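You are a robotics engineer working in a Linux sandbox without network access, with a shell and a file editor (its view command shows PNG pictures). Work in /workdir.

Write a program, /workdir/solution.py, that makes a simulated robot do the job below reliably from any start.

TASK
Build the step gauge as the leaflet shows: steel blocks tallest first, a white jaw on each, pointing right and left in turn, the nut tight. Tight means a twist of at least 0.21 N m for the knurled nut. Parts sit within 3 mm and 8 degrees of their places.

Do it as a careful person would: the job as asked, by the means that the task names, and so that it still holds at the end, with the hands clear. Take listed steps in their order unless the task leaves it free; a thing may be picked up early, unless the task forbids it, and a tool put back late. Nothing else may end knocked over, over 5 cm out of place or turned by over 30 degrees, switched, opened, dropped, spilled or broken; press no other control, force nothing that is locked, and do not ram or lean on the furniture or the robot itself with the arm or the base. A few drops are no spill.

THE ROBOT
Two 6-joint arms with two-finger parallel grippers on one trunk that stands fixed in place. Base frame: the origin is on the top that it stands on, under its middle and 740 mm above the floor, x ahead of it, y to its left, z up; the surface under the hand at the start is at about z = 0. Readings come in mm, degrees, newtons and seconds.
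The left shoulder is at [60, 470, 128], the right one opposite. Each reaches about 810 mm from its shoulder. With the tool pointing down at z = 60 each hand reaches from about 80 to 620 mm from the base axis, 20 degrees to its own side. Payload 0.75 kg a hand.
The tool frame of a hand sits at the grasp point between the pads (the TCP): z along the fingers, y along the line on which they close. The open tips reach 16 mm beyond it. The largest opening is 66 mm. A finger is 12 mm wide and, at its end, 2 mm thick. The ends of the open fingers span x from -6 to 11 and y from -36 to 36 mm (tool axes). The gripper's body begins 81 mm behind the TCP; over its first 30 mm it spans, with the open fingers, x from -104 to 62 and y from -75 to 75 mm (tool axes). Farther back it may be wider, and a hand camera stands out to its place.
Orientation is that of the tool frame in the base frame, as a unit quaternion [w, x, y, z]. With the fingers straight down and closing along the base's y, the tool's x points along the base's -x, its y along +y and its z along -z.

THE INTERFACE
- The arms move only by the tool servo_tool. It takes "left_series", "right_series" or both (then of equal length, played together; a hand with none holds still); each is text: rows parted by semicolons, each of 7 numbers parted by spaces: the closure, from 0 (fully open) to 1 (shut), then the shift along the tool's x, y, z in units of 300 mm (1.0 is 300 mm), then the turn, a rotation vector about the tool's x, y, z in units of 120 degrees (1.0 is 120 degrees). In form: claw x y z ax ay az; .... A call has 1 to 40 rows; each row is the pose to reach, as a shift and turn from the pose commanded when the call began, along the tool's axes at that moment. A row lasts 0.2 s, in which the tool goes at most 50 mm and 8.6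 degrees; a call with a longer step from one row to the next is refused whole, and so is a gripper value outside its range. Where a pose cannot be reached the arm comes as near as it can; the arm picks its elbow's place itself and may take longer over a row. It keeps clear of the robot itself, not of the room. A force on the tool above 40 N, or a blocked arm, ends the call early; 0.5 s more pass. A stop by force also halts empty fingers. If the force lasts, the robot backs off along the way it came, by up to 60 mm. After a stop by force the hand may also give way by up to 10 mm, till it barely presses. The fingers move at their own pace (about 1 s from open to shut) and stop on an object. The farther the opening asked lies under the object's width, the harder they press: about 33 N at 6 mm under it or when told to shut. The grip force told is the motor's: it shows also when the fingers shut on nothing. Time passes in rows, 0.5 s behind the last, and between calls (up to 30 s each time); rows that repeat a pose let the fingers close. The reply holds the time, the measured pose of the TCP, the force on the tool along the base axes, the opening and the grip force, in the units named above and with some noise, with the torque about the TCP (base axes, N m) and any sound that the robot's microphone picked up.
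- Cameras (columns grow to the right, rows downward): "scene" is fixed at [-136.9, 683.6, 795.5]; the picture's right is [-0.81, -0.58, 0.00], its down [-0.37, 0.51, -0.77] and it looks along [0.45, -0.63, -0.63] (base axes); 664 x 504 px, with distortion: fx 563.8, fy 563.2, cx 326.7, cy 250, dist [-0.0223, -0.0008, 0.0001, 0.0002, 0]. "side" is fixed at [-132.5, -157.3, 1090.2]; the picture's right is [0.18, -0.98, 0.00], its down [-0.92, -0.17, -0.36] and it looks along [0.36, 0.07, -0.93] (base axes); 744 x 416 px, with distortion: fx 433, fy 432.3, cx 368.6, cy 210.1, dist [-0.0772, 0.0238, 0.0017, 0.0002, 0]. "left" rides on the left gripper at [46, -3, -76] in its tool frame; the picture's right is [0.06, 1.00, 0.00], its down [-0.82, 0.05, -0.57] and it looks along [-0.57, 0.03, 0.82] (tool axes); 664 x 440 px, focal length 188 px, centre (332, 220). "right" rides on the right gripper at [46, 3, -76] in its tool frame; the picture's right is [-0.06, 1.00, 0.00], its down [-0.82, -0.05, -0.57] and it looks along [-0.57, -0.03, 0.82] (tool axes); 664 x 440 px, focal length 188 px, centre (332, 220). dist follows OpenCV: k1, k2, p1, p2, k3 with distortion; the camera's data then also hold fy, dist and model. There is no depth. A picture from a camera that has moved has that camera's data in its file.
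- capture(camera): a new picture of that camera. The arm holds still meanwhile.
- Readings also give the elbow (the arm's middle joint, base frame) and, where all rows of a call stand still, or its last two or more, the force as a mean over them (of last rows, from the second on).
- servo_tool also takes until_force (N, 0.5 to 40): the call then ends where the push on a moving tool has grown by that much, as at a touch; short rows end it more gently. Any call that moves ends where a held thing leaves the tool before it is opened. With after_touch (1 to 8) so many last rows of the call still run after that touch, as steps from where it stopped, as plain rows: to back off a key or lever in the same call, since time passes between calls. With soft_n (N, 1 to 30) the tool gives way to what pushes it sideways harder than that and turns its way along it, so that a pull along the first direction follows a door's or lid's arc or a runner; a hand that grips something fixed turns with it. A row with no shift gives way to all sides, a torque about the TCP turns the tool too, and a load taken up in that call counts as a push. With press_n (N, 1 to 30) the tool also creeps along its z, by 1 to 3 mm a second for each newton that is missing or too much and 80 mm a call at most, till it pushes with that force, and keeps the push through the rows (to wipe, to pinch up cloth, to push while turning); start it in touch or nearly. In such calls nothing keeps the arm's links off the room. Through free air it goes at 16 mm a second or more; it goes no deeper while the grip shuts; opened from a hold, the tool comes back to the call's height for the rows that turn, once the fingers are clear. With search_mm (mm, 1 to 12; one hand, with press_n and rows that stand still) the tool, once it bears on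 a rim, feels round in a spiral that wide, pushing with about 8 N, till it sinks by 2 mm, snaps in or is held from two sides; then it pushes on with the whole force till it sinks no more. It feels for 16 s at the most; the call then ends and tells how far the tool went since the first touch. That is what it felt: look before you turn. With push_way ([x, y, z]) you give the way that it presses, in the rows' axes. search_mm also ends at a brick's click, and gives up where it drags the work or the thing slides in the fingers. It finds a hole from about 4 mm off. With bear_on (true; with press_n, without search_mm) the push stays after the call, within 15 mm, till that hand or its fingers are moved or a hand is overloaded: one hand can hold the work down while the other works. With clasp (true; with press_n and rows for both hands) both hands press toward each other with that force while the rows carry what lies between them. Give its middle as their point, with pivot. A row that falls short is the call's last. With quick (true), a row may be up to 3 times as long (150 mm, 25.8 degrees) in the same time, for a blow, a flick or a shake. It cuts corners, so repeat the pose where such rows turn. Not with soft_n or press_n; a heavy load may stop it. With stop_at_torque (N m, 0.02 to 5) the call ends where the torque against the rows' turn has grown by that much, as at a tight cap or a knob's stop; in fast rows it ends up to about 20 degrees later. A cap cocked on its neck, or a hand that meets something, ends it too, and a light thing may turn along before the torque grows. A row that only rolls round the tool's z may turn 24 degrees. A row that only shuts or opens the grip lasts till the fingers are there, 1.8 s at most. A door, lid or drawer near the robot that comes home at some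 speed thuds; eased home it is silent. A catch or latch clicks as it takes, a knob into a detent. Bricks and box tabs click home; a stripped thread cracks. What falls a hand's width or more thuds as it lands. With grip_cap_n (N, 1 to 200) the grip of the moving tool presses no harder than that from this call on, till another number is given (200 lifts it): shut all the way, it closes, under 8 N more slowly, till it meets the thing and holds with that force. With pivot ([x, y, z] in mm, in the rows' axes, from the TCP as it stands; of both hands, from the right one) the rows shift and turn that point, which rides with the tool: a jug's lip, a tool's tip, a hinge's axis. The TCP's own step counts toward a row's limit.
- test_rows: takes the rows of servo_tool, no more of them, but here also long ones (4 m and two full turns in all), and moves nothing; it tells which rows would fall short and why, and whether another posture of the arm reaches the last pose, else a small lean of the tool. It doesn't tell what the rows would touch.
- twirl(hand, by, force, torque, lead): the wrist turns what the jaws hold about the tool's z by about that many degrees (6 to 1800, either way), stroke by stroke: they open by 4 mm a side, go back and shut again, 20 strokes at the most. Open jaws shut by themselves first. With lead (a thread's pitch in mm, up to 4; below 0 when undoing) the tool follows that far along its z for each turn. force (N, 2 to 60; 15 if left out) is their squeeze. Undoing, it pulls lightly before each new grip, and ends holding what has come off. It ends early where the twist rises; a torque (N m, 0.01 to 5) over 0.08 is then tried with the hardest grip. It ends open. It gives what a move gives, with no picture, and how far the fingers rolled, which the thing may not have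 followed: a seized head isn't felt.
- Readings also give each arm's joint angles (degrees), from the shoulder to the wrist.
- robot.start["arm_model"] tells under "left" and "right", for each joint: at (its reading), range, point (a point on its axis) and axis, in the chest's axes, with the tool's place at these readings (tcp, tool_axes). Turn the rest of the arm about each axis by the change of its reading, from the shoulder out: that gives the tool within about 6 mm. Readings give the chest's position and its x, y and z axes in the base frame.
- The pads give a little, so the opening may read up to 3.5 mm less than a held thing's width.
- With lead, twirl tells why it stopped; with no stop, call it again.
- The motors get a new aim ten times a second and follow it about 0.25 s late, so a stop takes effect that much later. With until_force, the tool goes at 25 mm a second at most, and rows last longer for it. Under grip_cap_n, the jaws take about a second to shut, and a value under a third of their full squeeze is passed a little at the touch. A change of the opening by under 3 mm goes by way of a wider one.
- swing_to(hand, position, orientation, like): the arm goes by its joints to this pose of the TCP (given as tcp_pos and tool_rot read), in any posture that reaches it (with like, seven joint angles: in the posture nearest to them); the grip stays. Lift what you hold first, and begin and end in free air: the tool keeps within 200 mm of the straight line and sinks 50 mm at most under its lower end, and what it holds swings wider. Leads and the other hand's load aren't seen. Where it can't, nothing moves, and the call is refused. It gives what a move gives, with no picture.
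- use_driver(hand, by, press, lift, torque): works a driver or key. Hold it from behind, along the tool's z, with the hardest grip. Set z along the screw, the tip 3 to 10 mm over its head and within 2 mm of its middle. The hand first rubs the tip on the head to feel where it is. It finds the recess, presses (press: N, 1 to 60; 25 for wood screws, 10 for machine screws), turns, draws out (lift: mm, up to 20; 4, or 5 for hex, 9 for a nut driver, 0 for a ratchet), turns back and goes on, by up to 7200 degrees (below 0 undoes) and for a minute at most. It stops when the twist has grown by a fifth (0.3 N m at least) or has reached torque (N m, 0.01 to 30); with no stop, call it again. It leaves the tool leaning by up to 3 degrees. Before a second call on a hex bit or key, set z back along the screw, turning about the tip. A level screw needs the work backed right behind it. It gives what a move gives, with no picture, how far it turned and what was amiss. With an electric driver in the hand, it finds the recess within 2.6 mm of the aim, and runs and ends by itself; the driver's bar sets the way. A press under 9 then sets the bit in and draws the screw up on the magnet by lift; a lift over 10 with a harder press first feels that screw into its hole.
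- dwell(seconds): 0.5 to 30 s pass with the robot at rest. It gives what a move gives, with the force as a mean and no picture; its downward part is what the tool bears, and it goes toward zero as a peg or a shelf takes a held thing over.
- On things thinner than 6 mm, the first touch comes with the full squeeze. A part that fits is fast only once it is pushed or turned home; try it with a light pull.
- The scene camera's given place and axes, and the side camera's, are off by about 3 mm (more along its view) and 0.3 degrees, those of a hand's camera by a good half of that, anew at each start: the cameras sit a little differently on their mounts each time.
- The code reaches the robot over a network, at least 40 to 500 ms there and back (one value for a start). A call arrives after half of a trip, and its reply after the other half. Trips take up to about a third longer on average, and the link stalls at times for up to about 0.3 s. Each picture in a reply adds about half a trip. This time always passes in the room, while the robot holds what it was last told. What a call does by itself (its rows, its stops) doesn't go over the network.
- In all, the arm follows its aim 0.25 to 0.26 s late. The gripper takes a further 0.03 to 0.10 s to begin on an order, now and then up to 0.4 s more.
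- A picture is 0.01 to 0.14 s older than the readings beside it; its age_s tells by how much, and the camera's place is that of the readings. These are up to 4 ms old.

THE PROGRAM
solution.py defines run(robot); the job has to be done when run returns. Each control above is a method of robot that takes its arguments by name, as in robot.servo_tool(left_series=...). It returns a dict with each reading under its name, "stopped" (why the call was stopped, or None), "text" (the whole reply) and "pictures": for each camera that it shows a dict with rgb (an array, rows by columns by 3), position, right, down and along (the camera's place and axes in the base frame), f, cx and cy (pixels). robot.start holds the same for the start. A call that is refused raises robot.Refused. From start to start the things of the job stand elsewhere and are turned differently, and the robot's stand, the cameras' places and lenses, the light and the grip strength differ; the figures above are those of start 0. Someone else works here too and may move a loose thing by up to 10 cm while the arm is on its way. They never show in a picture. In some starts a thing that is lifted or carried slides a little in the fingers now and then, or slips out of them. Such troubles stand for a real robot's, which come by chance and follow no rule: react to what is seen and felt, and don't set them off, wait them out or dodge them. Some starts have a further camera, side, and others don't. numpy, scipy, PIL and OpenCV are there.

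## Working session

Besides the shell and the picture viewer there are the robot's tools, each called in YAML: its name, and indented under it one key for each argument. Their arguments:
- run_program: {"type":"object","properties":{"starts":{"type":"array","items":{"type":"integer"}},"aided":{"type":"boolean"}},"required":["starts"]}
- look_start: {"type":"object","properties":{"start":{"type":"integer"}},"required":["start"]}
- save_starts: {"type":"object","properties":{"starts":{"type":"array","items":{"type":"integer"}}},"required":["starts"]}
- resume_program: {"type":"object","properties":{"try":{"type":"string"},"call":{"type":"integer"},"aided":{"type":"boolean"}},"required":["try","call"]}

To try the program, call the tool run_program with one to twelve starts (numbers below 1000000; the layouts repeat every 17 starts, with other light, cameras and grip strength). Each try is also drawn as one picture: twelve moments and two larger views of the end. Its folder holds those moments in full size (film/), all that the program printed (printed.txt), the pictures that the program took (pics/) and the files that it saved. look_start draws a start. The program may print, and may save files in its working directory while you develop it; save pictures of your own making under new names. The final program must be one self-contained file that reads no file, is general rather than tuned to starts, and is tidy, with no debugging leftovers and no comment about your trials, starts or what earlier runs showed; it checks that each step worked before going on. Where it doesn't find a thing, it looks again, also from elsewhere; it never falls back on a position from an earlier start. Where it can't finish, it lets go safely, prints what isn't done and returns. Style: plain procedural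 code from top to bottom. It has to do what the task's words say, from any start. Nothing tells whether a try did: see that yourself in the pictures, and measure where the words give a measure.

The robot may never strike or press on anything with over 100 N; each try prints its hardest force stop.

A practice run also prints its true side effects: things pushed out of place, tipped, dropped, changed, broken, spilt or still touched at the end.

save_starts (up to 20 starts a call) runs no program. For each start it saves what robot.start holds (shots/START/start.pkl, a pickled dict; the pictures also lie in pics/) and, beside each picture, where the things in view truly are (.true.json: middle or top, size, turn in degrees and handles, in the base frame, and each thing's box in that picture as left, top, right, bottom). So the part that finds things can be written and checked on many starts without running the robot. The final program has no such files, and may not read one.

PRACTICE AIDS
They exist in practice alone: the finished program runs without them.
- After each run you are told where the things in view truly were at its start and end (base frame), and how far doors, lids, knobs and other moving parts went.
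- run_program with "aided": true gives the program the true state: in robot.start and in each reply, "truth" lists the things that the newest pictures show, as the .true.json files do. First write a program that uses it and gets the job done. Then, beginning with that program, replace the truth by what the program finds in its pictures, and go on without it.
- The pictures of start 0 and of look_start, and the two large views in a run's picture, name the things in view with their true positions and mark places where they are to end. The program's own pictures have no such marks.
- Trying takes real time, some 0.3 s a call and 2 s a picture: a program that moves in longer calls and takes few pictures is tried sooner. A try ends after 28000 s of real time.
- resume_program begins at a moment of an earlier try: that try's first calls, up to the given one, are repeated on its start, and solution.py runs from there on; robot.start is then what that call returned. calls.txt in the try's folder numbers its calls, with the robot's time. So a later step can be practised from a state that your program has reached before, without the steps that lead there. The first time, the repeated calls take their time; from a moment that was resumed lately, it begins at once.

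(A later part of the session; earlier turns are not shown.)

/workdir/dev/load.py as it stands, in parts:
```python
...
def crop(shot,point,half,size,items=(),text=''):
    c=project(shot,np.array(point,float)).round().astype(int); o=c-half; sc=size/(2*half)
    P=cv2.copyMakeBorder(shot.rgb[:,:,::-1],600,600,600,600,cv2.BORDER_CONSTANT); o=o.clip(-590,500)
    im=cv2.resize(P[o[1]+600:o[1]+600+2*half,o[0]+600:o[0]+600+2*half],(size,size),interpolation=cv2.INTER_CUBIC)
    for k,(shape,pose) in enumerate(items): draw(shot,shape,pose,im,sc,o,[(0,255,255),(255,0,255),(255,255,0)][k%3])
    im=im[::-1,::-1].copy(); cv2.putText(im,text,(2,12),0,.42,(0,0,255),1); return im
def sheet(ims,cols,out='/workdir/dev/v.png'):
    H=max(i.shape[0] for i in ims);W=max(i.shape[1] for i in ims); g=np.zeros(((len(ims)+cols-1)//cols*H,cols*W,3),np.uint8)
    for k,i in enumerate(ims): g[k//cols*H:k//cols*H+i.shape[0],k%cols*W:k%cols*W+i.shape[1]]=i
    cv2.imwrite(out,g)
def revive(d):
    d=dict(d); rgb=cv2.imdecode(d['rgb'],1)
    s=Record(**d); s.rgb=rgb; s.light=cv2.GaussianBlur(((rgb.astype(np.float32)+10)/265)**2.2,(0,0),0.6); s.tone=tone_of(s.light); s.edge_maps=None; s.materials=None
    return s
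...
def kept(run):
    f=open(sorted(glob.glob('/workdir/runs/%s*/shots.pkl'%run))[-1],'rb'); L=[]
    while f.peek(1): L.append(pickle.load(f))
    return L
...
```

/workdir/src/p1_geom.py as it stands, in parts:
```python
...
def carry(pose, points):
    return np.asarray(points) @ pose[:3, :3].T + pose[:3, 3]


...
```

run_program:
  starts: [51,52,53,55]

```text
start 51: the program ran to its end; ended at 1519 s after 707 calls; force stops 0; side effects: none; picture: runs/027_start51/film.png
truly, at the start (base frame, mm): step gauge base middle [249.0, -37.0, 78.0], turned -7.0 degrees; thirty millimetre block middle [367.0, 75.0, 27.0], turned 154.0 degrees; ceramic jaw middle [173.0, -325.0, 5.0], turned -32.0 degrees; twenty-four millimetre block middle [158.0, 200.0, 12.0], turned -124.0 degrees; ceramic jaw middle [215.0, -188.0, 21.0], turned 85.0 degrees; eighteen millimetre block middle [368.0, 168.0, 21.0], turned 152.0 degrees; ceramic jaw middle [379.0, -325.0, 5.0], turned -138.0 degrees; twelve millimetre block middle [125.0, 5.0, 6.0], turned -142.0 degrees; ceramic jaw middle [357.0, -179.0, 17.0], turned -26.0 degrees; knurled nut middle [246.0, -401.0, 9.0], turned -143.0 degrees; block board middle [353.0, 146.0, 6.0], turned -83.0 degrees; jaw board middle [256.0, -177.0, 8.0], turned -84.0 degrees
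truly, at the end (base frame, mm): step gauge base middle [250.0, -36.0, 78.0], turned -7.0 degrees; thirty millimetre block middle [250.0, -36.0, 37.0], turned 173.0 degrees; ceramic jaw middle [271.0, -39.0, 57.0], turned -7.0 degrees; twenty-four millimetre block middle [249.0, -36.0, 74.0], turned -97.0 degrees; ceramic jaw middle [228.0, -34.0, 91.0], turned 173.0 degrees; eighteen millimetre block middle [250.0, -37.0, 105.0], turned 173.0 degrees; ceramic jaw middle [271.0, -40.0, 119.0], turned -8.0 degrees; twelve millimetre block middle [250.0, -36.0, 130.0], turned 173.0 degrees; ceramic jaw middle [228.0, -33.0, 141.0], turned 170.0 degrees; knurled nut middle [250.0, -36.0, 155.0], turned -75.0 degrees; jaw board middle [256.0, -177.0, 8.0], turned -84.0 degrees; block board middle [353.0, 146.0, 6.0], turned -83.0 degrees
e [  0.5   0.7 142.1] step 10.0 [-0.2, -2.7, -1.5]
    slide [  0.5   1.3 139.1] step 8.6 [-1.8, -0.7, 3.6]
   hold 0.79 [-0.7 -0.7 -3.1] tip -4.6 w 23.6
    unjam [  0.6   0.5 142.1] [-1.9, -5.4, -2.6]
    slide [  0.5   0.4 139.7] step 8.6 [-2.5, -5.1, 2.8]
   hold 0.80 [-0.6 -0.  -2.7] tip -4.5 w 23.6
    unjam [  0.8   0.3 142.2] [0.0, 3.2, 5.7]
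    slide [  0.6   0.  138.6] step 8.7 [-2.1, -3.7, 0.2]
   hold 0.81 [-0.3  0.  -4. ] tip -5.9 w 23.6
    unjam [  0.8   0.7 142.5] [-2.1, -4.9, -3.2]
    slide [  0.7   0.6 140.8] step 9.0 [-2.5, -6.6, 0.7]
   hold 0.80 [ 0.1 -0.1 -2.1] tip -2.5 w 23.6
    unjam [  0.7   0.3 140.7] [-0.7, -1.3, 0.3]
   down 4.7 drop 0 [  0.7   0.3 140.7] 136
PLAN t1283 nut [ 239. -403.    6.] right lean 0 flip 1 cost 13 open 44 drop 0
  sight 0.79 [-0.4  0.4  0.2] [ 0.   0.1 -0. ]
  at grip [-0.1 -0.   0.5] [0.3, 0.5, -2.0] None
   hold 0.79 [ 0.9 -0.2 -1.8] tip 4.8 w 27.2
   base 0.69 [  0.1   1.5 156. ] [-0.03  0.42  0.5 ] from [ 15. -55. 169.]
   hold 0.78 [ 0.2  0.  -0.1] tip 0.5 w 27.2
   base 0.65 [  1.2  -2.3 156.4] [0.51 0.2  0.13] from [ -2.  28. 179.]
   tip at [ 1.  -2.2  3.3]
   aim [0 0] above [  0.1  -1.5 157.6]
   hold 0.75 [ 0.3  0.  -0.4] tip 0.2 w 27.2
   depth 2 [  0.   -0.5 152.9] [  0.1  -0.8 153.3] [1.1, 2.4, -0.1]
   hold 0.74 [-0.9  0.   0.2] tip 0.1 w 26.8
   depth 5 [  0.   -0.3 150.6] [ -0.3   0.5 150.8] [-0.5, -2.5, -2.6]
   nut 0.78 [  0.3   2.  149.9] lean 0.4 t 1347.6
   stroke True J6 151 [-0.15, 0.15, 0.04] [  0.1   2.1 172.7]
   nut 0.78 [  0.2   1.8 148.5] lean 0.9 t 1367.9
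   stroke True J6 151 [-0.21, 0.18, 0.05] [ -0.2   2.8 172.1]
   nut 0.79 [  0.3   2.2 147.8] lean 0.8 t 1387.8
   stroke True J6 152 [-0.18, 0.23, 0.03] [  0.2   0.8 171.3]
   nut 0.77 [ -0.1   1.8 146.3] lean 1.5 t 1406.1
   stroke True J6 151 [-0.13, 0.18, 0.02] [  0.1   2.3 172. ]
   nut 0.80 [ -0.1   2.  145.8] lean 1.3 t 1422.2
   stroke True J6 151 [0.12, 0.07, 0.06] [  0.1   1.7 172. ]
   nut 0.78 [  0.3   2.3 145.5] lean 0.8 t 1438.5
   stroke True J6 151 [-0.15, 0.19, 0.04] [ -0.    2.1 172. ]
   nut 0.79 [  0.5   2.3 144.9] lean 1.0 t 1454.6
   stroke True J6 152 [-0.04, 0.18, 0.08] [  0.1   2.3 173.3]
   nut 0.76 [  0.5   2.6 143.8] lean 0.6 t 1475.3
   stroke False J6 -117 [0.05, 0.02, -0.12] [  2.2   1.9 174.7]
   nut 0.80 [  0.4   2.3 143.7] lean 1.0 t 1487.1
   twists [0.1, 0.18, 0.18, 0.22, 0.2, 0.23, 0.26, 0.28, 0.3] J6 -77
The nut is tight with about 0.28 N m.
The step gauge is built.
END t1518 cpu 123

start 52: the program crashed; ended at 396 s after 142 calls; force stops 0; side effects: none; picture: runs/027_start52/film.png
truly, at the start (base frame, mm): step gauge base middle [192.0, 52.0, 78.0], turned -148.0 degrees; thirty millimetre block middle [410.0, 155.0, 27.0], turned -130.0 degrees; ceramic jaw middle [200.0, -163.0, 5.0], turned -15.0 degrees; twenty-four millimetre block middle [252.0, 280.0, 12.0], turned -98.0 degrees; ceramic jaw middle [291.0, -75.0, 5.0], turned -12.0 degrees; eighteen millimetre block middle [401.0, 231.0, 21.0], turned 116.0 degrees; ceramic jaw middle [379.0, -64.0, 5.0], turned 158.0 degrees; twelve millimetre block middle [253.0, 152.0, 6.0], turned 43.0 degrees; ceramic jaw middle [451.0, -138.0, 16.0], turned 116.0 degrees; knurled nut middle [433.0, -291.0, 9.0], turned -15.0 degrees; block board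 middle [367.0, 226.0, 6.0], turned -93.0 degrees; jaw board middle [356.0, -177.0, 8.0], turned -94.0 degrees; step gauge leaflet middle [605.0, 17.0, 133.0], turned -87.0 degrees
truly, at the end (base frame, mm): step gauge base middle [192.0, 52.0, 78.0], turned -148.0 degrees; thirty millimetre block middle [410.0, 155.0, 27.0], turned -130.0 degrees; ceramic jaw middle [200.0, -163.0, 5.0], turned -15.0 degrees; twenty-four millimetre block middle [252.0, 280.0, 12.0], turned -98.0 degrees; ceramic jaw middle [291.0, -75.0, 5.0], turned -12.0 degrees; eighteen millimetre block middle [401.0, 231.0, 21.0], turned 116.0 degrees; ceramic jaw middle [379.0, -64.0, 5.0], turned 158.0 degrees; twelve millimetre block middle [253.0, 152.0, 6.0], turned 43.0 degrees; ceramic jaw middle [451.0, -138.0, 16.0], turned 116.0 degrees; knurled nut middle [433.0, -291.0, 9.0], turned -15.0 degrees; block board middle [367.0, 226.0, 6.0], turned -93.0 degrees
^^^^^^^^^
  File "solution.py", line 1736, in add_part
    next_move(cell, shape)
    ~~~~~~~~~^^^^^^^^^^^^^
  File "solution.py", line 1713, in next_move
    map_table(cell)
    ~~~~~~~~~^^^^^^
  File "solution.py", line 1688, in map_table
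    take_stock(cell, shots)
    ~~~~~~~~~~^^^^^^^^^^^^^
  File "solution.py", line 1138, in take_stock
    findings = examine(cell, place, wanted)
  File "solution.py", line 1099, in examine
    return identify(cell, shots, place, wanted) if shots else []
           ~~~~~~~~^^^^^^^^^^^^^^^^^^^^^^^^^^^^
  File "solution.py", line 1106, in identify
    if overhead(shots, 16)[BRASS][near].mean() > 0.2:
       ~~~~~~~~^^^^^^^^^^^
  File "solution.py", line 869, in overhead
    votes[seen, materials(shot)[row, column]] += (400 / norm(points[seen] - eye)) ** 6
                ~~~~~~~~~^^^^^^
  File "solution.py", line 843, in materials
    colour -= np.median(samples[samples[:, 0] < np.percentile(samples[:, 0], 10) + 0.1], 0)
                                                ~~~~~~~~~~~~~^^^^^^^^^^^^^^^^^^^
    return _quantile_unchecked(
        a, q, axis, out, overwrite_input, method, keepdims, weights)
    return _ureduce(a,
                    func=_quantile_ureduce_func,
    ...<5 lines>...
                    overwrite_input=overwrite_input,
                    method=method)
    r = func(a, **kwargs)
    result = _quantile(arr,
                       quantiles=q,
    ...<2 lines>...
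                       out=out,
                       weights=wgt)
    slices_having_nans = np.isnan(arr[-1, ...])
                                  ~~~^^^^^^^^^
IndexError: index -1 is out of bounds for axis 0 with size 0

start 53: the program ran to its end; ended at 1337 s after 460 calls; force stops 0; side effects: sg block1 is still touched; picture: runs/027_start53/film.png
truly, at the start (base frame, mm): step gauge base middle [236.0, 18.0, 78.0], turned 22.0 degrees; thirty millimetre block middle [327.0, 240.0, 27.0], turned -78.0 degrees; ceramic jaw middle [131.0, -238.0, 17.0], turned 30.0 degrees; twenty-four millimetre block middle [141.0, 309.0, 12.0], turned -129.0 degrees; ceramic jaw middle [159.0, -101.0, 9.0], turned -117.0 degrees; eighteen millimetre block middle [328.0, 306.0, 21.0], turned 59.0 degrees; ceramic jaw middle [268.0, -158.0, 18.0], turned -155.0 degrees; twelve millimetre block middle [92.0, 148.0, 6.0], turned -174.0 degrees; ceramic jaw middle [400.0, -237.0, 5.0], turned 125.0 degrees; knurled nut middle [26.0, -229.0, 9.0], turned -179.0 degrees; block board middle [284.0, 263.0, 6.0], turned -72.0 degrees; jaw board middle [170.0, -189.0, 8.0], turned -83.0 degrees
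truly, at the end (base frame, mm): step gauge base middle [237.0, 20.0, 78.0], turned 22.0 degrees; thirty millimetre block middle [237.0, 20.0, 37.0], turned -67.0 degrees; ceramic jaw middle [257.0, 29.0, 56.0], turned 23.0 degrees; twenty-four millimetre block middle [239.0, 24.0, 198.0], turned 111.0 degrees; ceramic jaw middle [159.0, -101.0, 9.0], turned -117.0 degrees; eighteen millimetre block middle [328.0, 305.0, 21.0], turned 59.0 degrees; ceramic jaw middle [268.0, -158.0, 18.0], turned -155.0 degrees; twelve millimetre block middle [92.0, 148.0, 6.0], turned -174.0 degrees; ceramic jaw middle [400.0, -237.0, 5.0], turned 125.0 degrees; knurled nut middle [26.0, -229.0, 9.0], turned -179.0 degrees; jaw board middle [170.0, -189.0, 8.0], turned -83.0 degrees; step gauge leaflet middle [534.0, 42.0, 133.0], turned -101.0 degrees; block board middle [284.0, 263.0, 6.0], turned -72.0 degrees
 ] [ 0.   -0.19  0.5 ] from [ 53.  12. 166.]
   hold 0.84 [-0.  0.  0.] tip -0.0 w 23.8
   base 0.79 [ -0.1   1.6 157.7] [ 0.01 -0.07  0.31] from [  1.  23. 177.]
   tip at [-0.3  1.1  3.2]
   aim [0 0] above [ -1.2  -0.5 157.8]
   hold 0.85 [ 0.1 -0.  -0.1] tip 0.1 w 23.8
   depth 2 [  0.3   0.6 154.3] [  0.3  -1.  153.4] [1.0, 1.3, -1.8]
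   hold 0.85 [ 0. -0. -0.] tip 0.0 w 23.8
   depth 5 [  0.3   0.2 152.9] [  0.5   0.  152.4] [-1.6, -2.6, -1.0]
   hold 0.86 [ 0.  0. -0.] tip 0.0 w 23.8
   depth 8 [ -0.3  -0.1 148.6] [ -0.1  -0.4 148.4] [-1.3, -3.5, -3.9]
    slide [  0.6   1.  141.4] step 10.0 [1.1, 3.6, 4.6]
    slide [  0.5   1.8 140.4] step 10.0 [-2.0, -5.2, 4.6]
   hold 0.85 [0. 0. 0.] tip 0.0 w 23.8
    unjam [  0.7   1.1 141.7] [-0.7, -5.7, 0.5]
    slide [  0.9   2.  141.9] step 10.0 [0.0, -2.6, 11.0]
   hold 0.85 [-0.  0.  0.] tip 0.0 w 23.8
    unjam [  0.8   1.3 141.9] [1.8, 1.7, 2.0]
    slide [  0.8   1.6 141.5] step 10.0 [-2.0, -6.2, 9.2]
   hold 0.85 [ 0.  0. -0.] tip 0.0 w 23.8
    unjam [  0.1   1.4 143.3] [-0.2, 0.1, -0.9]
    slide [  0.8   1.4 141.5] step 10.0 [0.9, -0.6, 8.2]
   hold 0.85 [ 0. -0. -0.] tip 0.0 w 23.8
    unjam [  0.4   1.5 142.4] [-0.1, -1.7, -1.7]
   down 80.4 drop 0 [  0.4   1.5 142.4] 62
Trying again: the 24 mm block sticks at the top of the rod.
   hold 0.80 [-0.1  0.   0.1] tip -0.1 w 23.8
Trying again: no spot to set the 24 mm block down.
   hold 0.82 [-0.3  0.   0.3] tip -0.2 w 23.8
Trying again: no spot to set the 24 mm block down.
   hold 0.82 [ 0.2  0.  -0.2] tip 0.1 w 23.8
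Trying again: no spot to set the 24 mm block down.
   hold 0.83 [-0.  0.  0.] tip -0.0 w 23.8
Trying again: no spot to set the 24 mm block down.
   hold 0.82 [-0.  0.  0.] tip -0.0 w 23.8
Trying again: no spot to set the 24 mm block down.
   hold 0.85 [ 0.2 -0.  -0.2] tip 0.1 w 23.8
Trying again: no spot to set the 24 mm block down.
   hold 0.85 [ 0. -0. -0.] tip -0.0 w 23.8
Trying again: no spot to set the 24 mm block down.
   hold 0.85 [ 0.  0. -0.] tip 0.0 w 23.8
Trying again: no spot to set the 24 mm block down.
   hold 0.85 [ 0.  0. -0.] tip -0.0 w 23.8
Trying again: no spot to set the 24 mm block down.
   hold 0.85 [-0. -0. -0.] tip -0.0 w 23.8
Trying again: no spot to set the 24 mm block down.
Stopped: the 24 mm block could not be put on.
   hold 0.85 [-0.  0.  0.] tip -0.0 w 23.8
The hands are not back: no spot to set the 24 mm block down.
Not put on: 24 mm block, jaw, 18 mm block, jaw, 12 mm block, jaw, nut.
END t1315 cpu 182

start 55: the program ran to its end; ended at 1904 s after 875 calls; force stops 0; side effects: none; picture: runs/027_start55/film.png
truly, at the start (base frame, mm): step gauge base middle [151.0, 50.0, 78.0], turned 45.0 degrees; thirty millimetre block middle [321.0, 170.0, 15.0], turned -81.0 degrees; ceramic jaw middle [248.0, -251.0, 15.0], turned 83.0 degrees; twenty-four millimetre block middle [159.0, 262.0, 12.0], turned 152.0 degrees; ceramic jaw middle [261.0, -82.0, 5.0], turned 144.0 degrees; eighteen millimetre block middle [330.0, 368.0, 12.0], turned 167.0 degrees; ceramic jaw middle [357.0, -193.0, 21.0], turned -85.0 degrees; twelve millimetre block middle [282.0, 59.0, 6.0], turned 127.0 degrees; ceramic jaw middle [384.0, -74.0, 5.0], turned 47.0 degrees; knurled nut middle [370.0, -322.0, 9.0], turned 89.0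 degrees; jaw board middle [332.0, -195.0, 8.0], turned -85.0 degrees; step gauge leaflet middle [577.0, -48.0, 133.0], turned -90.0 degrees; block board middle [291.0, 275.0, 6.0], turned -106.0 degrees
truly, at the end (base frame, mm): step gauge base middle [150.0, 53.0, 78.0], turned 43.0 degrees; thirty millimetre block middle [150.0, 53.0, 37.0], turned -46.0 degrees; ceramic jaw middle [166.0, 67.0, 119.0], turned 43.0 degrees; twenty-four millimetre block middle [150.0, 52.0, 74.0], turned -137.0 degrees; ceramic jaw middle [166.0, 67.0, 57.0], turned 43.0 degrees; eighteen millimetre block middle [150.0, 53.0, 105.0], turned -47.0 degrees; ceramic jaw middle [134.0, 38.0, 91.0], turned -138.0 degrees; twelve millimetre block middle [150.0, 52.0, 130.0], turned 133.0 degrees; ceramic jaw middle [134.0, 38.0, 141.0], turned -140.0 degrees; knurled nut middle [150.0, 53.0, 155.0], turned -69.0 degrees; block board middle [291.0, 275.0, 6.0], turned -106.0 degrees; jaw board middle [332.0, -195.0, 8.0], turned -85.0 degrees
0. -0.] tip 0.0 w 23.5
   depth 8 [  0.1  -0.1 149.4] [  1.2  -0.1 149.8] [0.2, 3.6, 2.0]
    slide [ -0.   -0.1 141.4] step 10.0 [-0.9, 0.4, 1.6]
    slide [ -0.1  -0.2 141.3] step 7.9 [-0.4, 4.3, 7.4]
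   hold 0.80 [ 0.   0.1 -0.4] tip 0.6 w 23.5
    unjam [ -0.1   0.3 141.5] [-1.5, -12.4, -4.1]
    slide [ -0.2   0.  138.7] step 8.0 [-2.6, -13.8, -2.7]
   hold 0.84 [ 0.1  0.2 -4.2] tip 8.2 w 23.5
    unjam [  0.4   0.1 140. ] [-0.6, -0.8, 2.1]
    slide [  0.2   0.2 138.6] step 6.5 [-1.5, -1.3, 3.7]
   hold 0.80 [0.  0.  1.3] tip -1.2 w 23.5
   down 1.4 drop 0 [  1.5   0.1 137.4] 136
PLAN t1642 nut [ 366. -326.    7.] right lean 0 flip 1 cost 13 open 44 drop 0
  sight 0.71 [-0.  -0.7 -0.4] [ 0.   0.1 -0. ]
  at grip [1.1 1.1 0.8] [1.7, -0.4, -1.6] None
   hold 0.84 [-0.9 -0.3 -0.8] tip -2.2 w 26.9
   base 0.76 [  2.4   0.1 156.4] [ 0.51 -0.19  1.45] from [-52.  -0. 178.]
   hold 0.82 [ 0.1  0.  -0.1] tip 0.2 w 26.9
   base 0.78 [  1.6   0.3 159.3] [-0.   -0.13  0.31] from [ -1. -14. 177.]
   tip at [1.7 0.3 2. ]
   aim [0 0] above [ -0.7  -0.1 153.6]
   hold 0.82 [-0.2  0.   0.1] tip -0.6 w 26.9
   depth 2 [ -2.    0.6 157.7] [  1.2  -0.6 159.4] [-0.6, -2.4, -2.8]
   hold 0.81 [-0.  -0.  -0.2] tip -0.4 w 26.9
   depth 5 [  0.6  -1.  153.9] [  1.3   0.2 153.9] [1.9, 11.4, 4.8]
   hold 0.82 [ 0.1  0.  -0.4] tip 0.4 w 26.6
   depth 8 [ -1.2  -1.3 150.6] [ -0.3  -0.4 151. ] [2.3, 10.4, 5.9]
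   nut 0.84 [  0.5  -0.5 151.8] lean 0.7 t 1717.4
   stroke True J6 152 [0.15, 0.08, 0.04] [ -0.6  -0.4 168.2]
   nut 0.77 [  1.   -0.  150.9] lean 3.5 t 1737.1
   stroke True J6 151 [0.06, 0.09, 0.03] [  0.4   1.1 168.8]
   nut 0.78 [  1.   -0.2 149.7] lean 5.0 t 1757.5
   stroke True J6 151 [-0.24, 0.12, 0.04] [  0.3   0.7 172.1]
   nut 0.77 [  2.3   0.1 150.5] lean 2.9 t 1778.2
   stroke True J6 152 [-0.26, 0.09, 0.08] [  1.    4.  171.4]
   nut 0.78 [  1.3   0.8 149.1] lean 1.5 t 1799.0
   stroke True J6 152 [-0.3, -0.03, 0.03] [ -0.2   2.4 176.3]
   nut 0.81 [  0.7   1.7 147.7] lean 0.6 t 1819.8
   stroke True J6 151 [0.1, -0.03, 0.04] [ -0.6   1.5 177.5]
   nut 0.77 [  1.2   1.8 147.4] lean 1.3 t 1840.8
   stroke True J6 151 [-0.25, 0.12, 0.08] [  0.3   3.5 169.7]
   nut 0.79 [  1.5   2.  146.7] lean 1.6 t 1862.1
   stroke False J6 -119 [-0.15, -0.05, -0.13] [  1.9   0.9 173.4]
   nut 0.81 [  1.4   2.1 146.3] lean 1.4 t 1873.2
   twists [0.16, 0.19, 0.26, 0.23, 0.24, 0.28, 0.33] J6 -98
The nut is tight with about 0.28 N m.
The step gauge is built.
END t1904 cpu 180
```

```bash
cd /workdir && head -105 runs/027_start53/printed.txt | sed 's/  */ /g; s/\[ /[/g' | cut -c1-150
```

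```text
leaflet 0.62 [546. 54.] [541. 44.] -104
base 1.11 [305, 163] [0.7 0.7 0.7 0.65 0.66 0.52]
cal [0.81 0.75 0.74 0.82 0.8 0.85 0.84 0.82 0.83 0.67]
 miss [2.5 2.8 1.2 1.7 2. 3.7 2.1 1.7 2.2 0.9] moved [-10.56 -5.29] [0.2 -0.6 0.6 -1.5 -0.5 -0.5] [-1.7 -0.9 0.4 2.5 3.5 2.1]
leaflet 0.88 [534. 42.] [531. 31.] -102
jaw board 1.72 0.78
block board 1.87 0.86
 hole [np.float64(11.1), np.float64(-7.7)]
 patch 0.96 [387. -237.] [('jaw', 114, np.float64(0.88))] (array([391., -241., 7.]), 124, 2)
 hole [np.float64(-7.5), np.float64(9.1)]
 patch 0.96 [261. -159.] [('jaw', 105, np.float64(0.76))] (array([261., -161., 19.]), -156, 33)
 hole [np.float64(-8.2), np.float64(12.9)]
 patch 0.91 [150. -102.] [('jaw', 110, np.float64(0.78))] (array([154., -102., 10.]), -117, 6)
 hole [np.float64(11.2), np.float64(-6.9)]
 patch 0.91 [123. -237.] [('jaw', 129, np.float64(0.86))] (array([123., -238., 17.]), 29, 16)
 patch 0.88 [18. -228.] [('nut', 60, np.float64(0.71))] (array([20., -227., 7.]), 0, 4)
 hole [np.float64(10.1), np.float64(-5.6)]
 flat 0.65 59
 hole [np.float64(0.4), np.float64(7.9), np.float64(1.8)]
 patch 0.80 [327. 303.] [('30 ', 18, np.float64(0.41)), ('24 ', 38, np.float64(0.55)), ('18 ', 59, np.float64(0.65)), ('12 ', 27, np.float64(0.5))] (a
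 hole [np.float64(10.9), np.float64(-5.0)]
 flat 0.60 49
 hole [np.float64(-0.3), np.float64(-2.4), np.float64(-2.2)]
 patch 0.77 [90. 147.] [('30 ', -2, np.float64(0.29)), ('24 ', 4, np.float64(0.32)), ('18 ', 26, np.float64(0.46)), ('12 ', 49, np.float64(0.6))] (arr
 hole [np.float64(11.3), np.float64(-5.1)]
 flat 0.55 52
 hole [np.float64(13.2), np.float64(0.7), np.float64(2.8)]
 patch 0.76 [141. 306.] [('30 ', 19, np.float64(0.38)), ('24 ', 52, np.float64(0.55)), ('18 ', 23, np.float64(0.41)), ('12 ', 14, np.float64(0.39))] (
 hole [np.float64(-0.8), np.float64(-3.7)]
 flat 0.56 57
 hole [np.float64(10.9), np.float64(-2.8), np.float64(0.7)]
 patch 0.76 [324. 237.] [('30 ', 57, np.float64(0.56)), ('24 ', 23, np.float64(0.44)), ('18 ', -1, np.float64(0.28)), ('12 ', -3, np.float64(0.26))] (
PLAN t622 30 mm block [325. 238. 28.] left lean 18 flip 1 cost 23 open 42 relay [360. 0.]
 sight 0.78 [1. -1.1 -0.4] [0.3 0.3 -0.5]
 at grip [0.4 0.1 -1.2] [1.9, -1.3, -1.1] None
 hold 0.66 [0.8 0.1 -1.3] tip -0.7 w 23.6
PLAN t681 30 mm block [360. 0. 15.] right lean 30 flip 1 cost 17 open 42 drop 0
 sight 0.77 [2. -3.7 1.7] [0.1 0.1 -0.1]
 at grip [-0.8 -1.3 -0.7] [-1.4, 0.6, -0.4] None
 hold 0.81 [-1. -0.2 -1.8] tip 0.6 w 23.5
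 base 0.70 [-2.1 1.9 156.1] [-0.57 -0.74 1.93] from [55. 46. 181.]
 hold 0.82 [-0. 0. 0.1] tip 0.0 w 23.5
 base 0.87 [-1.2 0.1 157.9] [0.09 -0.13 0.04] from [2. 12. 178.]
 tip at [-1.3 1.2 1. ]
 aim [0 0] above [0.5 0.3 159.5]
 hold 0.85 [0. 0. -0.1] tip -0.0 w 23.5
 depth 2 [-0.2 -0.7 154.3] [0.4 -0.6 151.7] [3.4, 3.6, 0.6]
 hold 0.85 [0. -0. -0.] tip 0.0 w 23.5
 depth 5 [-0.3 -0.3 150.1] [0.5 -0.6 149.9] [1.3, 1.0, -1.8]
 slide [0.7 -0.4 143.9] step 10.0 [2.3, 2.0, 4.9]
 slide [0.7 0.1 144. ] step 10.0 [-2.5, -6.7, 7.4]
 hold 0.83 [0. 0.1 -0. ] tip 0.1 w 23.5
 unjam [0.6 -0.8 140.7] [-0.3, 0.0, -0.9]
 slide [0.7 -0.6 130.8] step 10.0 [1.5, 2.9, -0.5]
 slide [0.4 -1. 121.8] step 10.0 [-0.1, -0.7, -1.4]
 slide [0.6 -0.8 105.1] step 18.0 [-1.8, -2.6, -2.8]
 slide [0.7 -0.2 90.4] step 18.0 [-1.6, -4.8, -0.4]
 slide [0.8 -0.4 74.8] step 18.0 [0.1, -1.4, -0.3]
 slide [1.1 -0.5 58.4] step 18.0 [0.8, 0.9, -1.4]
 slide [1.3 -0.3 43.1] step 18.0 [-0.9, -2.3, 0.4]
 slide [1.4 -0.3 27.2] step 18.0 [0.0, -1.7, 0.6]
 slide [1.3 -0.2 23.9] step 7.7 [-1.3, -3.7, 1.3]
 hold 0.63 [0. -0.1 -0.1] tip 0.4 w 23.5
 down 1.4 drop 0 [1.5 -0.9 23.4] 22
PLAN t793 jaw [123. -238. 17.] right lean 32 flip 0 cost 33 open 42 relay [101. -19.]
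 sight 0.86 [-0.1 1.7 1.4] [0. 0.1 -0.3]
 at grip [-0.5 0.2 -0.7] [1.2, 0.8, -0.4] None
 hold 0.83 [0.5 -0.1 0.2] tip -3.3 w 23.4
PLAN t845 jaw [120. -30. 5.] left lean 32 flip 1 cost 20 open 42 drop 0
 sight 0.88 [0.7 0.9 1.1] [-0.1 -0.3 -0.4]
 at grip [0.5 -0.7 0.4] [1.8, -6.7, -0.2] None
 hold 0.85 [-0.5 0.1 -0.2] tip 0.2 w 23.2
 base 0.76 [-0.9 1.6 156. ] [0.14 -0.28 0.37] from [-24. 50. 177.]
 hold 0.87 [0.1 0.1 -0.1] tip 0.1 w 23.2
 base 0.77 [-0.5 2.2 157. ] [0.03 -0.34 0.55] from [-12. -27. 176.]
 tip at [-0.3 2.1 0.9]
 aim [0 0] above [-0.1 -0.4 159.1]
 hold 0.88 [-0.1 0. 0.1] tip -0.1 w 23.2
 depth 2 [-0.2 0.5 154.7] [1. 1.6 155.5] [-1.7, 1.1, -2.1]
 hold 0.88 [-0. 0. -0.] tip -0.0 w 23.2
 depth 5 [-0. -0.4 154. ] [0.5 0.7 153.8] [3.6, -4.8, 0.5]
 hold 0.88 [-0. 0. -0.] tip -0.0 w 23.2
 depth 8 [-0.8 -0.4 149.8] [0.4 0.6 149.9] [0.5, -2.3, -1.4]
 slide [-0.9 -0.6 143.7] step 10.0 [2.2, -3.4, 0.4]
 slide [-0.9 -0.8 136.3] step 10.0 [0.2, -1.6, -0.2]
 slide [-0.6 -1. 128.1] step 10.0 [2.0, -3.5, 0.8]
 slide [-0.6 -0.8 121.1] step 10.0 [-4.6, 5.5, -3.0]
 slide [-0.6 -0.8 105.8] step 18.0 [3.3, -5.3, 0.9]
 slide [-0.8 -0.6 91.8] step 18.0 [0.6, -1.2, -1.0]
 slide [-0.8 -0.8 78.4] step 18.0 [1.5, -3.1, 0.4]
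 slide [-1. -0.7 65. ] step 18.0 [-3.3, 4.1, -1.1]
 slide [-0.7 -1. 52.8] step 15.5 [1.8, -2.8, -0.4]
 hold 0.83 [0.1 0.1 -0.1] tip 0.1 w 23.2
 down 0.9 drop 0 [0. 0.2 52.9] 52
PLAN t986 24 mm block [141. 309. 13.] left lean 30 flip 1 cost 23 open 42 relay [180. 120.]
 sight 0.78 [2. -0.6 -1.3] [0.5 -0.7 0.5]
 at grip [-0.3 -0.4 1. ] [0.2, 1.2, -0.8] None
 hold 0.81 [1. 0.2 -1.4] tip 0.4 w 23.6
PLAN t1045 24 mm block [180. 120. 12.] right lean 30 flip 1 cost 13 open 42 drop 0
 sight 0.78 [2.1 0.3 0.7] [-0.2 0.2 0.2]
 at grip [-0.1 -0.3 -0.7] [0.1, 2.9, 0.4] None
 hold 0.84 [-0.1 -0.1 -2. ] tip 0.5 w 23.6
 base 0.73 [-1.5 0.6 158.1] [0.19 -0.3 0.01] from [53. 51. 177.]
 hold 0.83 [0. -0. -0.2] tip -0.1 w 23.6
 base 0.85 [-1. 0.7 157.6] [0.01 -0.21 0.01] from [0. 12. 179.]
```

View /workdir/runs/027_start53/film.png

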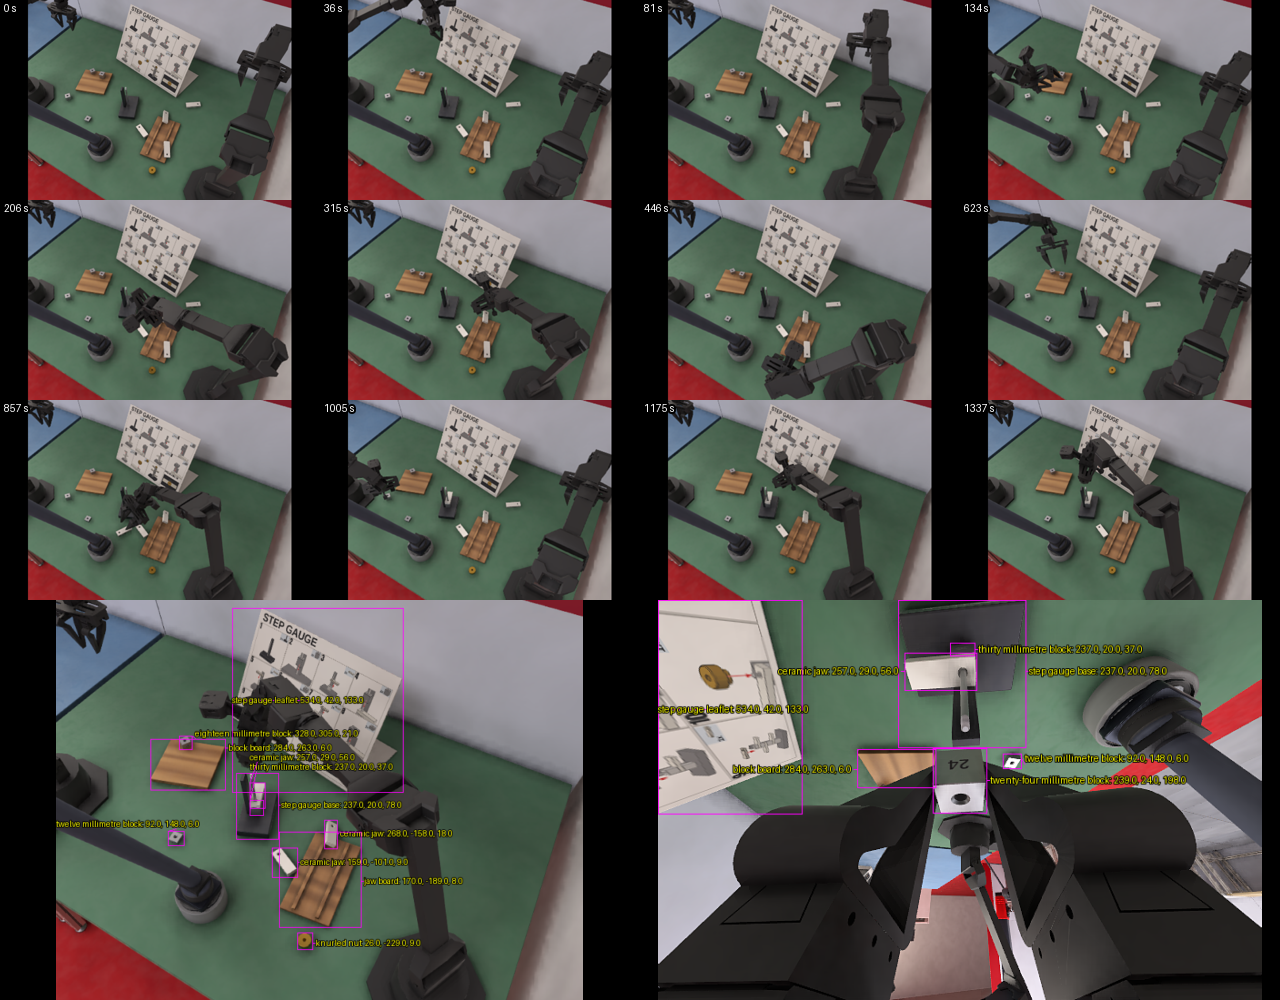

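```bash
cd /workdir && cat > dev/brief.sh <<'E'
#!/bin/bash
# brief.sh RUN [width] [extra exclude]
for f in /workdir/runs/$1*/printed.txt; do echo "== $(basename $(dirname $f))"; grep -v "^   hold\|^    slide\|^      hole\|^      flat\|^   base\|  stroke True\|at grip\|tip at${3:+\|$3}" $f | sed 's/np.float64//g; s/array//g; s/  */ /g; s/\[ /[/g' | cut -c1-${2:-110}; done
E
dev/brief.sh 027_start52 130 | head -24; for s in 51 55; do grep -B2 -A1 "unjam" runs/027_start$s/printed.txt | grep -v "hold\|--" | sed 's/  */ /g; s/\[ /[/g' | cut -c1-60; grep "PLAN\|down\|aim\|Trying" runs/027_start$s/printed.txt | sed 's/  */ /g; s/\[ /[/g'; done
```

```text
== 027_start52
leaflet 0.73 [600. 21.] [602. 7.] -84
base 0.98 [163, 299] [0.76 0.73 0.74 0.79 0.73 0.74]
cal [0.87 0.86 0.88 0.87 0.81 0.9 0.85 0.8 0.91 0.82]
 miss [0.7 1.7 1. 1.3 1.5 1.4 0.9 0.7 1.7 0.7] moved [3.32 4.02] [-1.5 -0.1 0.2 3.1 0.3 1.5] [0.6 -0.1 0.2 -1.9 1.5 -1.1]
leaflet 0.93 [606. 15.] [604. 9.] -87
jaw board 1.77 0.84
block board 1.86 0.82
 patch 1.15 [-63. -372.] [] 
 patch 1.01 [429. -291.] [('nut', 63, (0.74))] (([426., -293., 9.]), 0, 3)
 patch 0.98 [192. -162.] [('jaw', 109, (0.79))] (([194., -164., 6.]), -15, 0)
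 patch 0.96 [285. -75.] [('jaw', 121, (0.83))] (([284., -77., 6.]), -12, 0)
 patch 0.94 [444. -138.] [('jaw', 143, (0.9))] (([445., -139., 17.]), 116, 17)
 patch 0.94 [372. -63.] [('jaw', 116, (0.81))] (([373., -66., 6.]), 158, 0)
Traceback (most recent call last):
 File "solution.py", line 1757, in run
 add_part(cell, shape)
 ~~~~~~~~^^^^^^^^^^^^^
 File "solution.py", line 1736, in add_part
 next_move(cell, shape)
PLAN t505 30 mm block [366. 75. 29.] right lean 30 flip 1 cost 20 open 42 drop 0
 aim [0 0] above [0.3 0.1 160.7]
 down -0.0 drop 0 [-0.8 1. 22. ] 22
PLAN t595 jaw [166. -324. 5.] right lean 42 flip 0 cost 26 open 42 drop 0
 aim [0 0] above [-0.5 0.4 159.1]
 down 2.6 drop 0 [1.5 -1.6 54.6] 52
PLAN t666 24 mm block [156. 201. 14.] right lean 30 flip 0 cost 33 open 42 drop 0
 aim [0 0] above [-0.1 0.4 158.3]
 down 81.8 drop 0 [0.3 -0.4 143.8] 62
Trying again: the 24 mm block sticks at the top of the rod.
PLAN t801 24 mm block [330. 30. 12.] right lean 44 flip 1 cost 35 open 42 drop 0
 aim [0 0] above [-0.6 0.1 158.5]
 down 1.6 drop 0 [-0.5 0.4 63.6] 62
PLAN t878 jaw [211. -188. 20.] left lean 32 flip 1 cost 16 open 42 drop 0
 aim [0 0] above [-0. 0.7 159.8]
 down 0.7 drop 0 [0.3 -0.7 86.7] 86
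PLAN t967 18 mm block [366. 168. 23.] right lean 44 flip 1 cost 31 open 42 drop 0
 aim [0 0] above [-0.9 -0.1 158.7]
 down 2.7 drop 0 [-0.1 -3.5 98.7] 96
PLAN t1040 jaw [373. -329. 3.] right lean 22 flip 1 cost 38 open 42 drop 0
 aim [0 0] above [2.9 -0. 159.4]
 down 0.1 drop 0 [-0.2 -0.6 114.1] 114
PLAN t1129 12 mm block [123. 5. 8.] right lean 18 flip 1 cost 12 open 42 drop 0
 aim [0 0] above [-0.5 0.5 159. ]
 down 2.4 drop 0 [-0.5 -0.2 126.4] 124
PLAN t1187 jaw [353. -182. 16.] right lean 10 flip 1 cost 46 open 31.0 drop 0
 aim [0 0] above [0.4 -0.6 159. ]
 down 4.7 drop 0 [0.7 0.3 140.7] 136
PLAN t1283 nut [239. -403. 6.] right lean 0 flip 1 cost 13 open 44 drop 0
 aim [0 0] above [0.1 -1.5 157.6]
 slide [0.6 0.6 139.9] step 10.0 [-2.6, -1.6, 7.3]
 unjam [1. 0.8 142.6] [-1.1, -0.7, 1.7]
 slide [1. 0.7 139.7] step 10.0 [-1.5, -2.4, 3.6]
 unjam [0.5 -0.3 145.5] [-0.3, -5.8, -3.9]
 slide [0.8 0.7 142.8] step 10.0 [-1.4, -1.7, 3.2]
 unjam [1.2 1. 143.3] [-0.5, 0.2, 0.1]
 slide [1.6 0.8 142.4] step 10.0 [-1.4, -5.4, 4.9]
 unjam [1.4 0.7 143. ] [-0.1, -5.1, -3.5]
 down 57.0 drop 0 [1.4 0.7 143. ] 86
 slide [-0.1 -0.2 141.3] step 7.9 [-0.4, 4.3, 7.4]
 unjam [-0.1 0.3 141.5] [-1.5, -12.4, -4.1]
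 slide [-0.2 0. 138.7] step 8.0 [-2.6, -13.8, -2.7]
 unjam [0.4 0.1 140. ] [-0.6, -0.8, 2.1]
 slide [0.2 0.2 138.6] step 6.5 [-1.5, -1.3, 3.7]
PLAN t531 30 mm block [325. 167. 17.] right lean 44 flip 1 cost 24 open 42 drop 0
 aim [0 0] above [0.4 -0.5 157.5]
 down 1.0 drop 0 [-0.2 0.4 23. ] 22
PLAN t629 jaw [262. -86. 4.] left lean 32 flip 1 cost 25 open 42 drop 0
 aim [0 0] above [-0.4 -0.5 158.9]
 down 0.0 drop 0 [0.3 -0.9 52. ] 52
PLAN t719 24 mm block [163. 259. 14.] left lean 18 flip 1 cost 18 open 42 drop 0
 aim [0 0] above [0.4 -0.5 157. ]
 down 1.3 drop 0 [0. -1.1 63.3] 62
PLAN t810 jaw [355. -199. 20.] right lean 32 flip 1 cost 16 open 42 drop 0
 aim [0 0] above [0.3 -0.6 158.9]
 down 57.0 drop 0 [1.4 0.7 143. ] 86
Trying again: the jaw sticks at the top of the rod.
PLAN t935 jaw [245. -256. 14.] right lean 32 flip 0 cost 17 open 42 drop 0
Trying again: the jaw has shifted too far in the fingers.
Trying again: no spot to set the jaw down.
Trying again: no spot to set the jaw down.
Trying again: no spot to set the jaw down.
Trying again: no spot to set the jaw down.
Trying again: no spot to set the jaw down.
Trying again: no spot to set the jaw down.
Trying again: no spot to set the jaw down.
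Trying again: no spot to set the jaw down.
PLAN t1046 jaw [240. -30. 5.] right lean 22 flip 1 cost 22 open 42 drop 0
 aim [0 0] above [0.2 -0.3 159.4]
 down 0.7 drop 0 [-0.6 0.5 86.7] 86
PLAN t1119 18 mm block [336. 365. 16.] left lean 44 flip 0 cost 37 open 42 relay [240. 0.]
PLAN t1166 18 mm block [240. 0. 9.] right lean 30 flip 1 cost 9 open 42 drop 0
 aim [0 0] above [-1.5 0.1 158.3]
 aim [0 0] above [0.3 0.1 159.7]
 down 2.1 drop 0 [-0.7 -2.4 98.1] 96
PLAN t1279 jaw [330. -0. 5.] left lean 0 flip 0 cost 40 open 42 drop 0
 aim [0 0] above [-0.7 0.5 159.6]
 aim [0 0] above [-0.4 0.6 159.1]
 aim [2. 0.] above [1.1 -0.3 159.6]
 aim [0. 2.] above [0.4 2.6 157.2]
 down -1.3 drop 0 [0.3 0.2 112.7] 114
PLAN t1457 12 mm block [287. 57. 9.] right lean 30 flip 1 cost 9 open 42 drop 0
 aim [0 0] above [0.3 1.2 160.2]
 aim [0 0] above [1. 0.2 158.1]
 down 1.4 drop 0 [-0.2 1.1 125.4] 124
PLAN t1565 jaw [384. -81. 5.] right lean 0 flip 0 cost 35 open 42 drop 0
 aim [0 0] above [-0.6 0.2 158.6]
 down 1.4 drop 0 [1.5 0.1 137.4] 136
PLAN t1642 nut [366. -326. 7.] right lean 0 flip 1 cost 13 open 44 drop 0
 aim [0 0] above [-0.7 -0.1 153.6]
```

```bash
cd /workdir && python3 - <<'E'
exec(open('/workdir/dev/load.py').read())
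L=kept('027_start51'); print([(k,l) for k,(l,d,i) in enumerate(L) if l in('hover','after')][:14])
ims=[]
for k,(l,d,items) in enumerate(L):
    if l=='hover' and len(ims)<8:
        s=revive(d); base=items[1][1]; ims.append(crop(s,carry(base,(0,5,142)),40,450,[],str(k)))
sheet(ims,4)
E
grep -n "" runs/027_start51/calls.txt | awk 'NR<4'; awk '$0 ~ /t=7[0-6]/ || /7[0-6][0-9]\.[0-9]/' runs/027_start51/calls.txt | cut -c1-90 | head -40
```

```text
[(40, 'hover'), (41, 'hover'), (42, 'after'), (44, 'hover'), (45, 'hover'), (46, 'after'), (48, 'hover'), (49, 'hover'), (51, 'hover'), (52, 'hover'), (53, 'after'), (55, 'hover'), (56, 'hover'), (57, 'after')]
1:1 2.8 s servo_tool
2:2 5.8 s servo_tool
3:3 7.2 s servo_tool
275 701.9 s servo_tool
276 707.3 s servo_tool
277 712.5 s servo_tool
278 713.9 s servo_tool
279 713.9 s capture
280 716.2 s servo_tool
281 718.6 s servo_tool
282 718.7 s capture
283 721.0 s servo_tool
284 722.4 s servo_tool
285 723.8 s servo_tool
286 725.2 s servo_tool
287 726.6 s servo_tool
288 728.1 s servo_tool
289 732.5 s servo_tool
290 732.6 s capture
291 734.3 s servo_tool
292 738.7 s servo_tool
293 738.8 s capture
294 740.5 s servo_tool
295 740.5 s capture
296 742.3 s servo_tool
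297 743.9 s servo_tool
298 744.0 s capture
299 745.9 s servo_tool
300 749.3 s servo_tool
301 751.0 s servo_tool
302 751.0 s capture
303 753.0 s servo_tool
304 756.4 s servo_tool
305 757.9 s servo_tool
306 758.0 s capture
307 760.2 s servo_tool
308 763.6 s servo_tool
309 765.1 s servo_tool
310 765.2 s capture
311 767.3 s servo_tool
```

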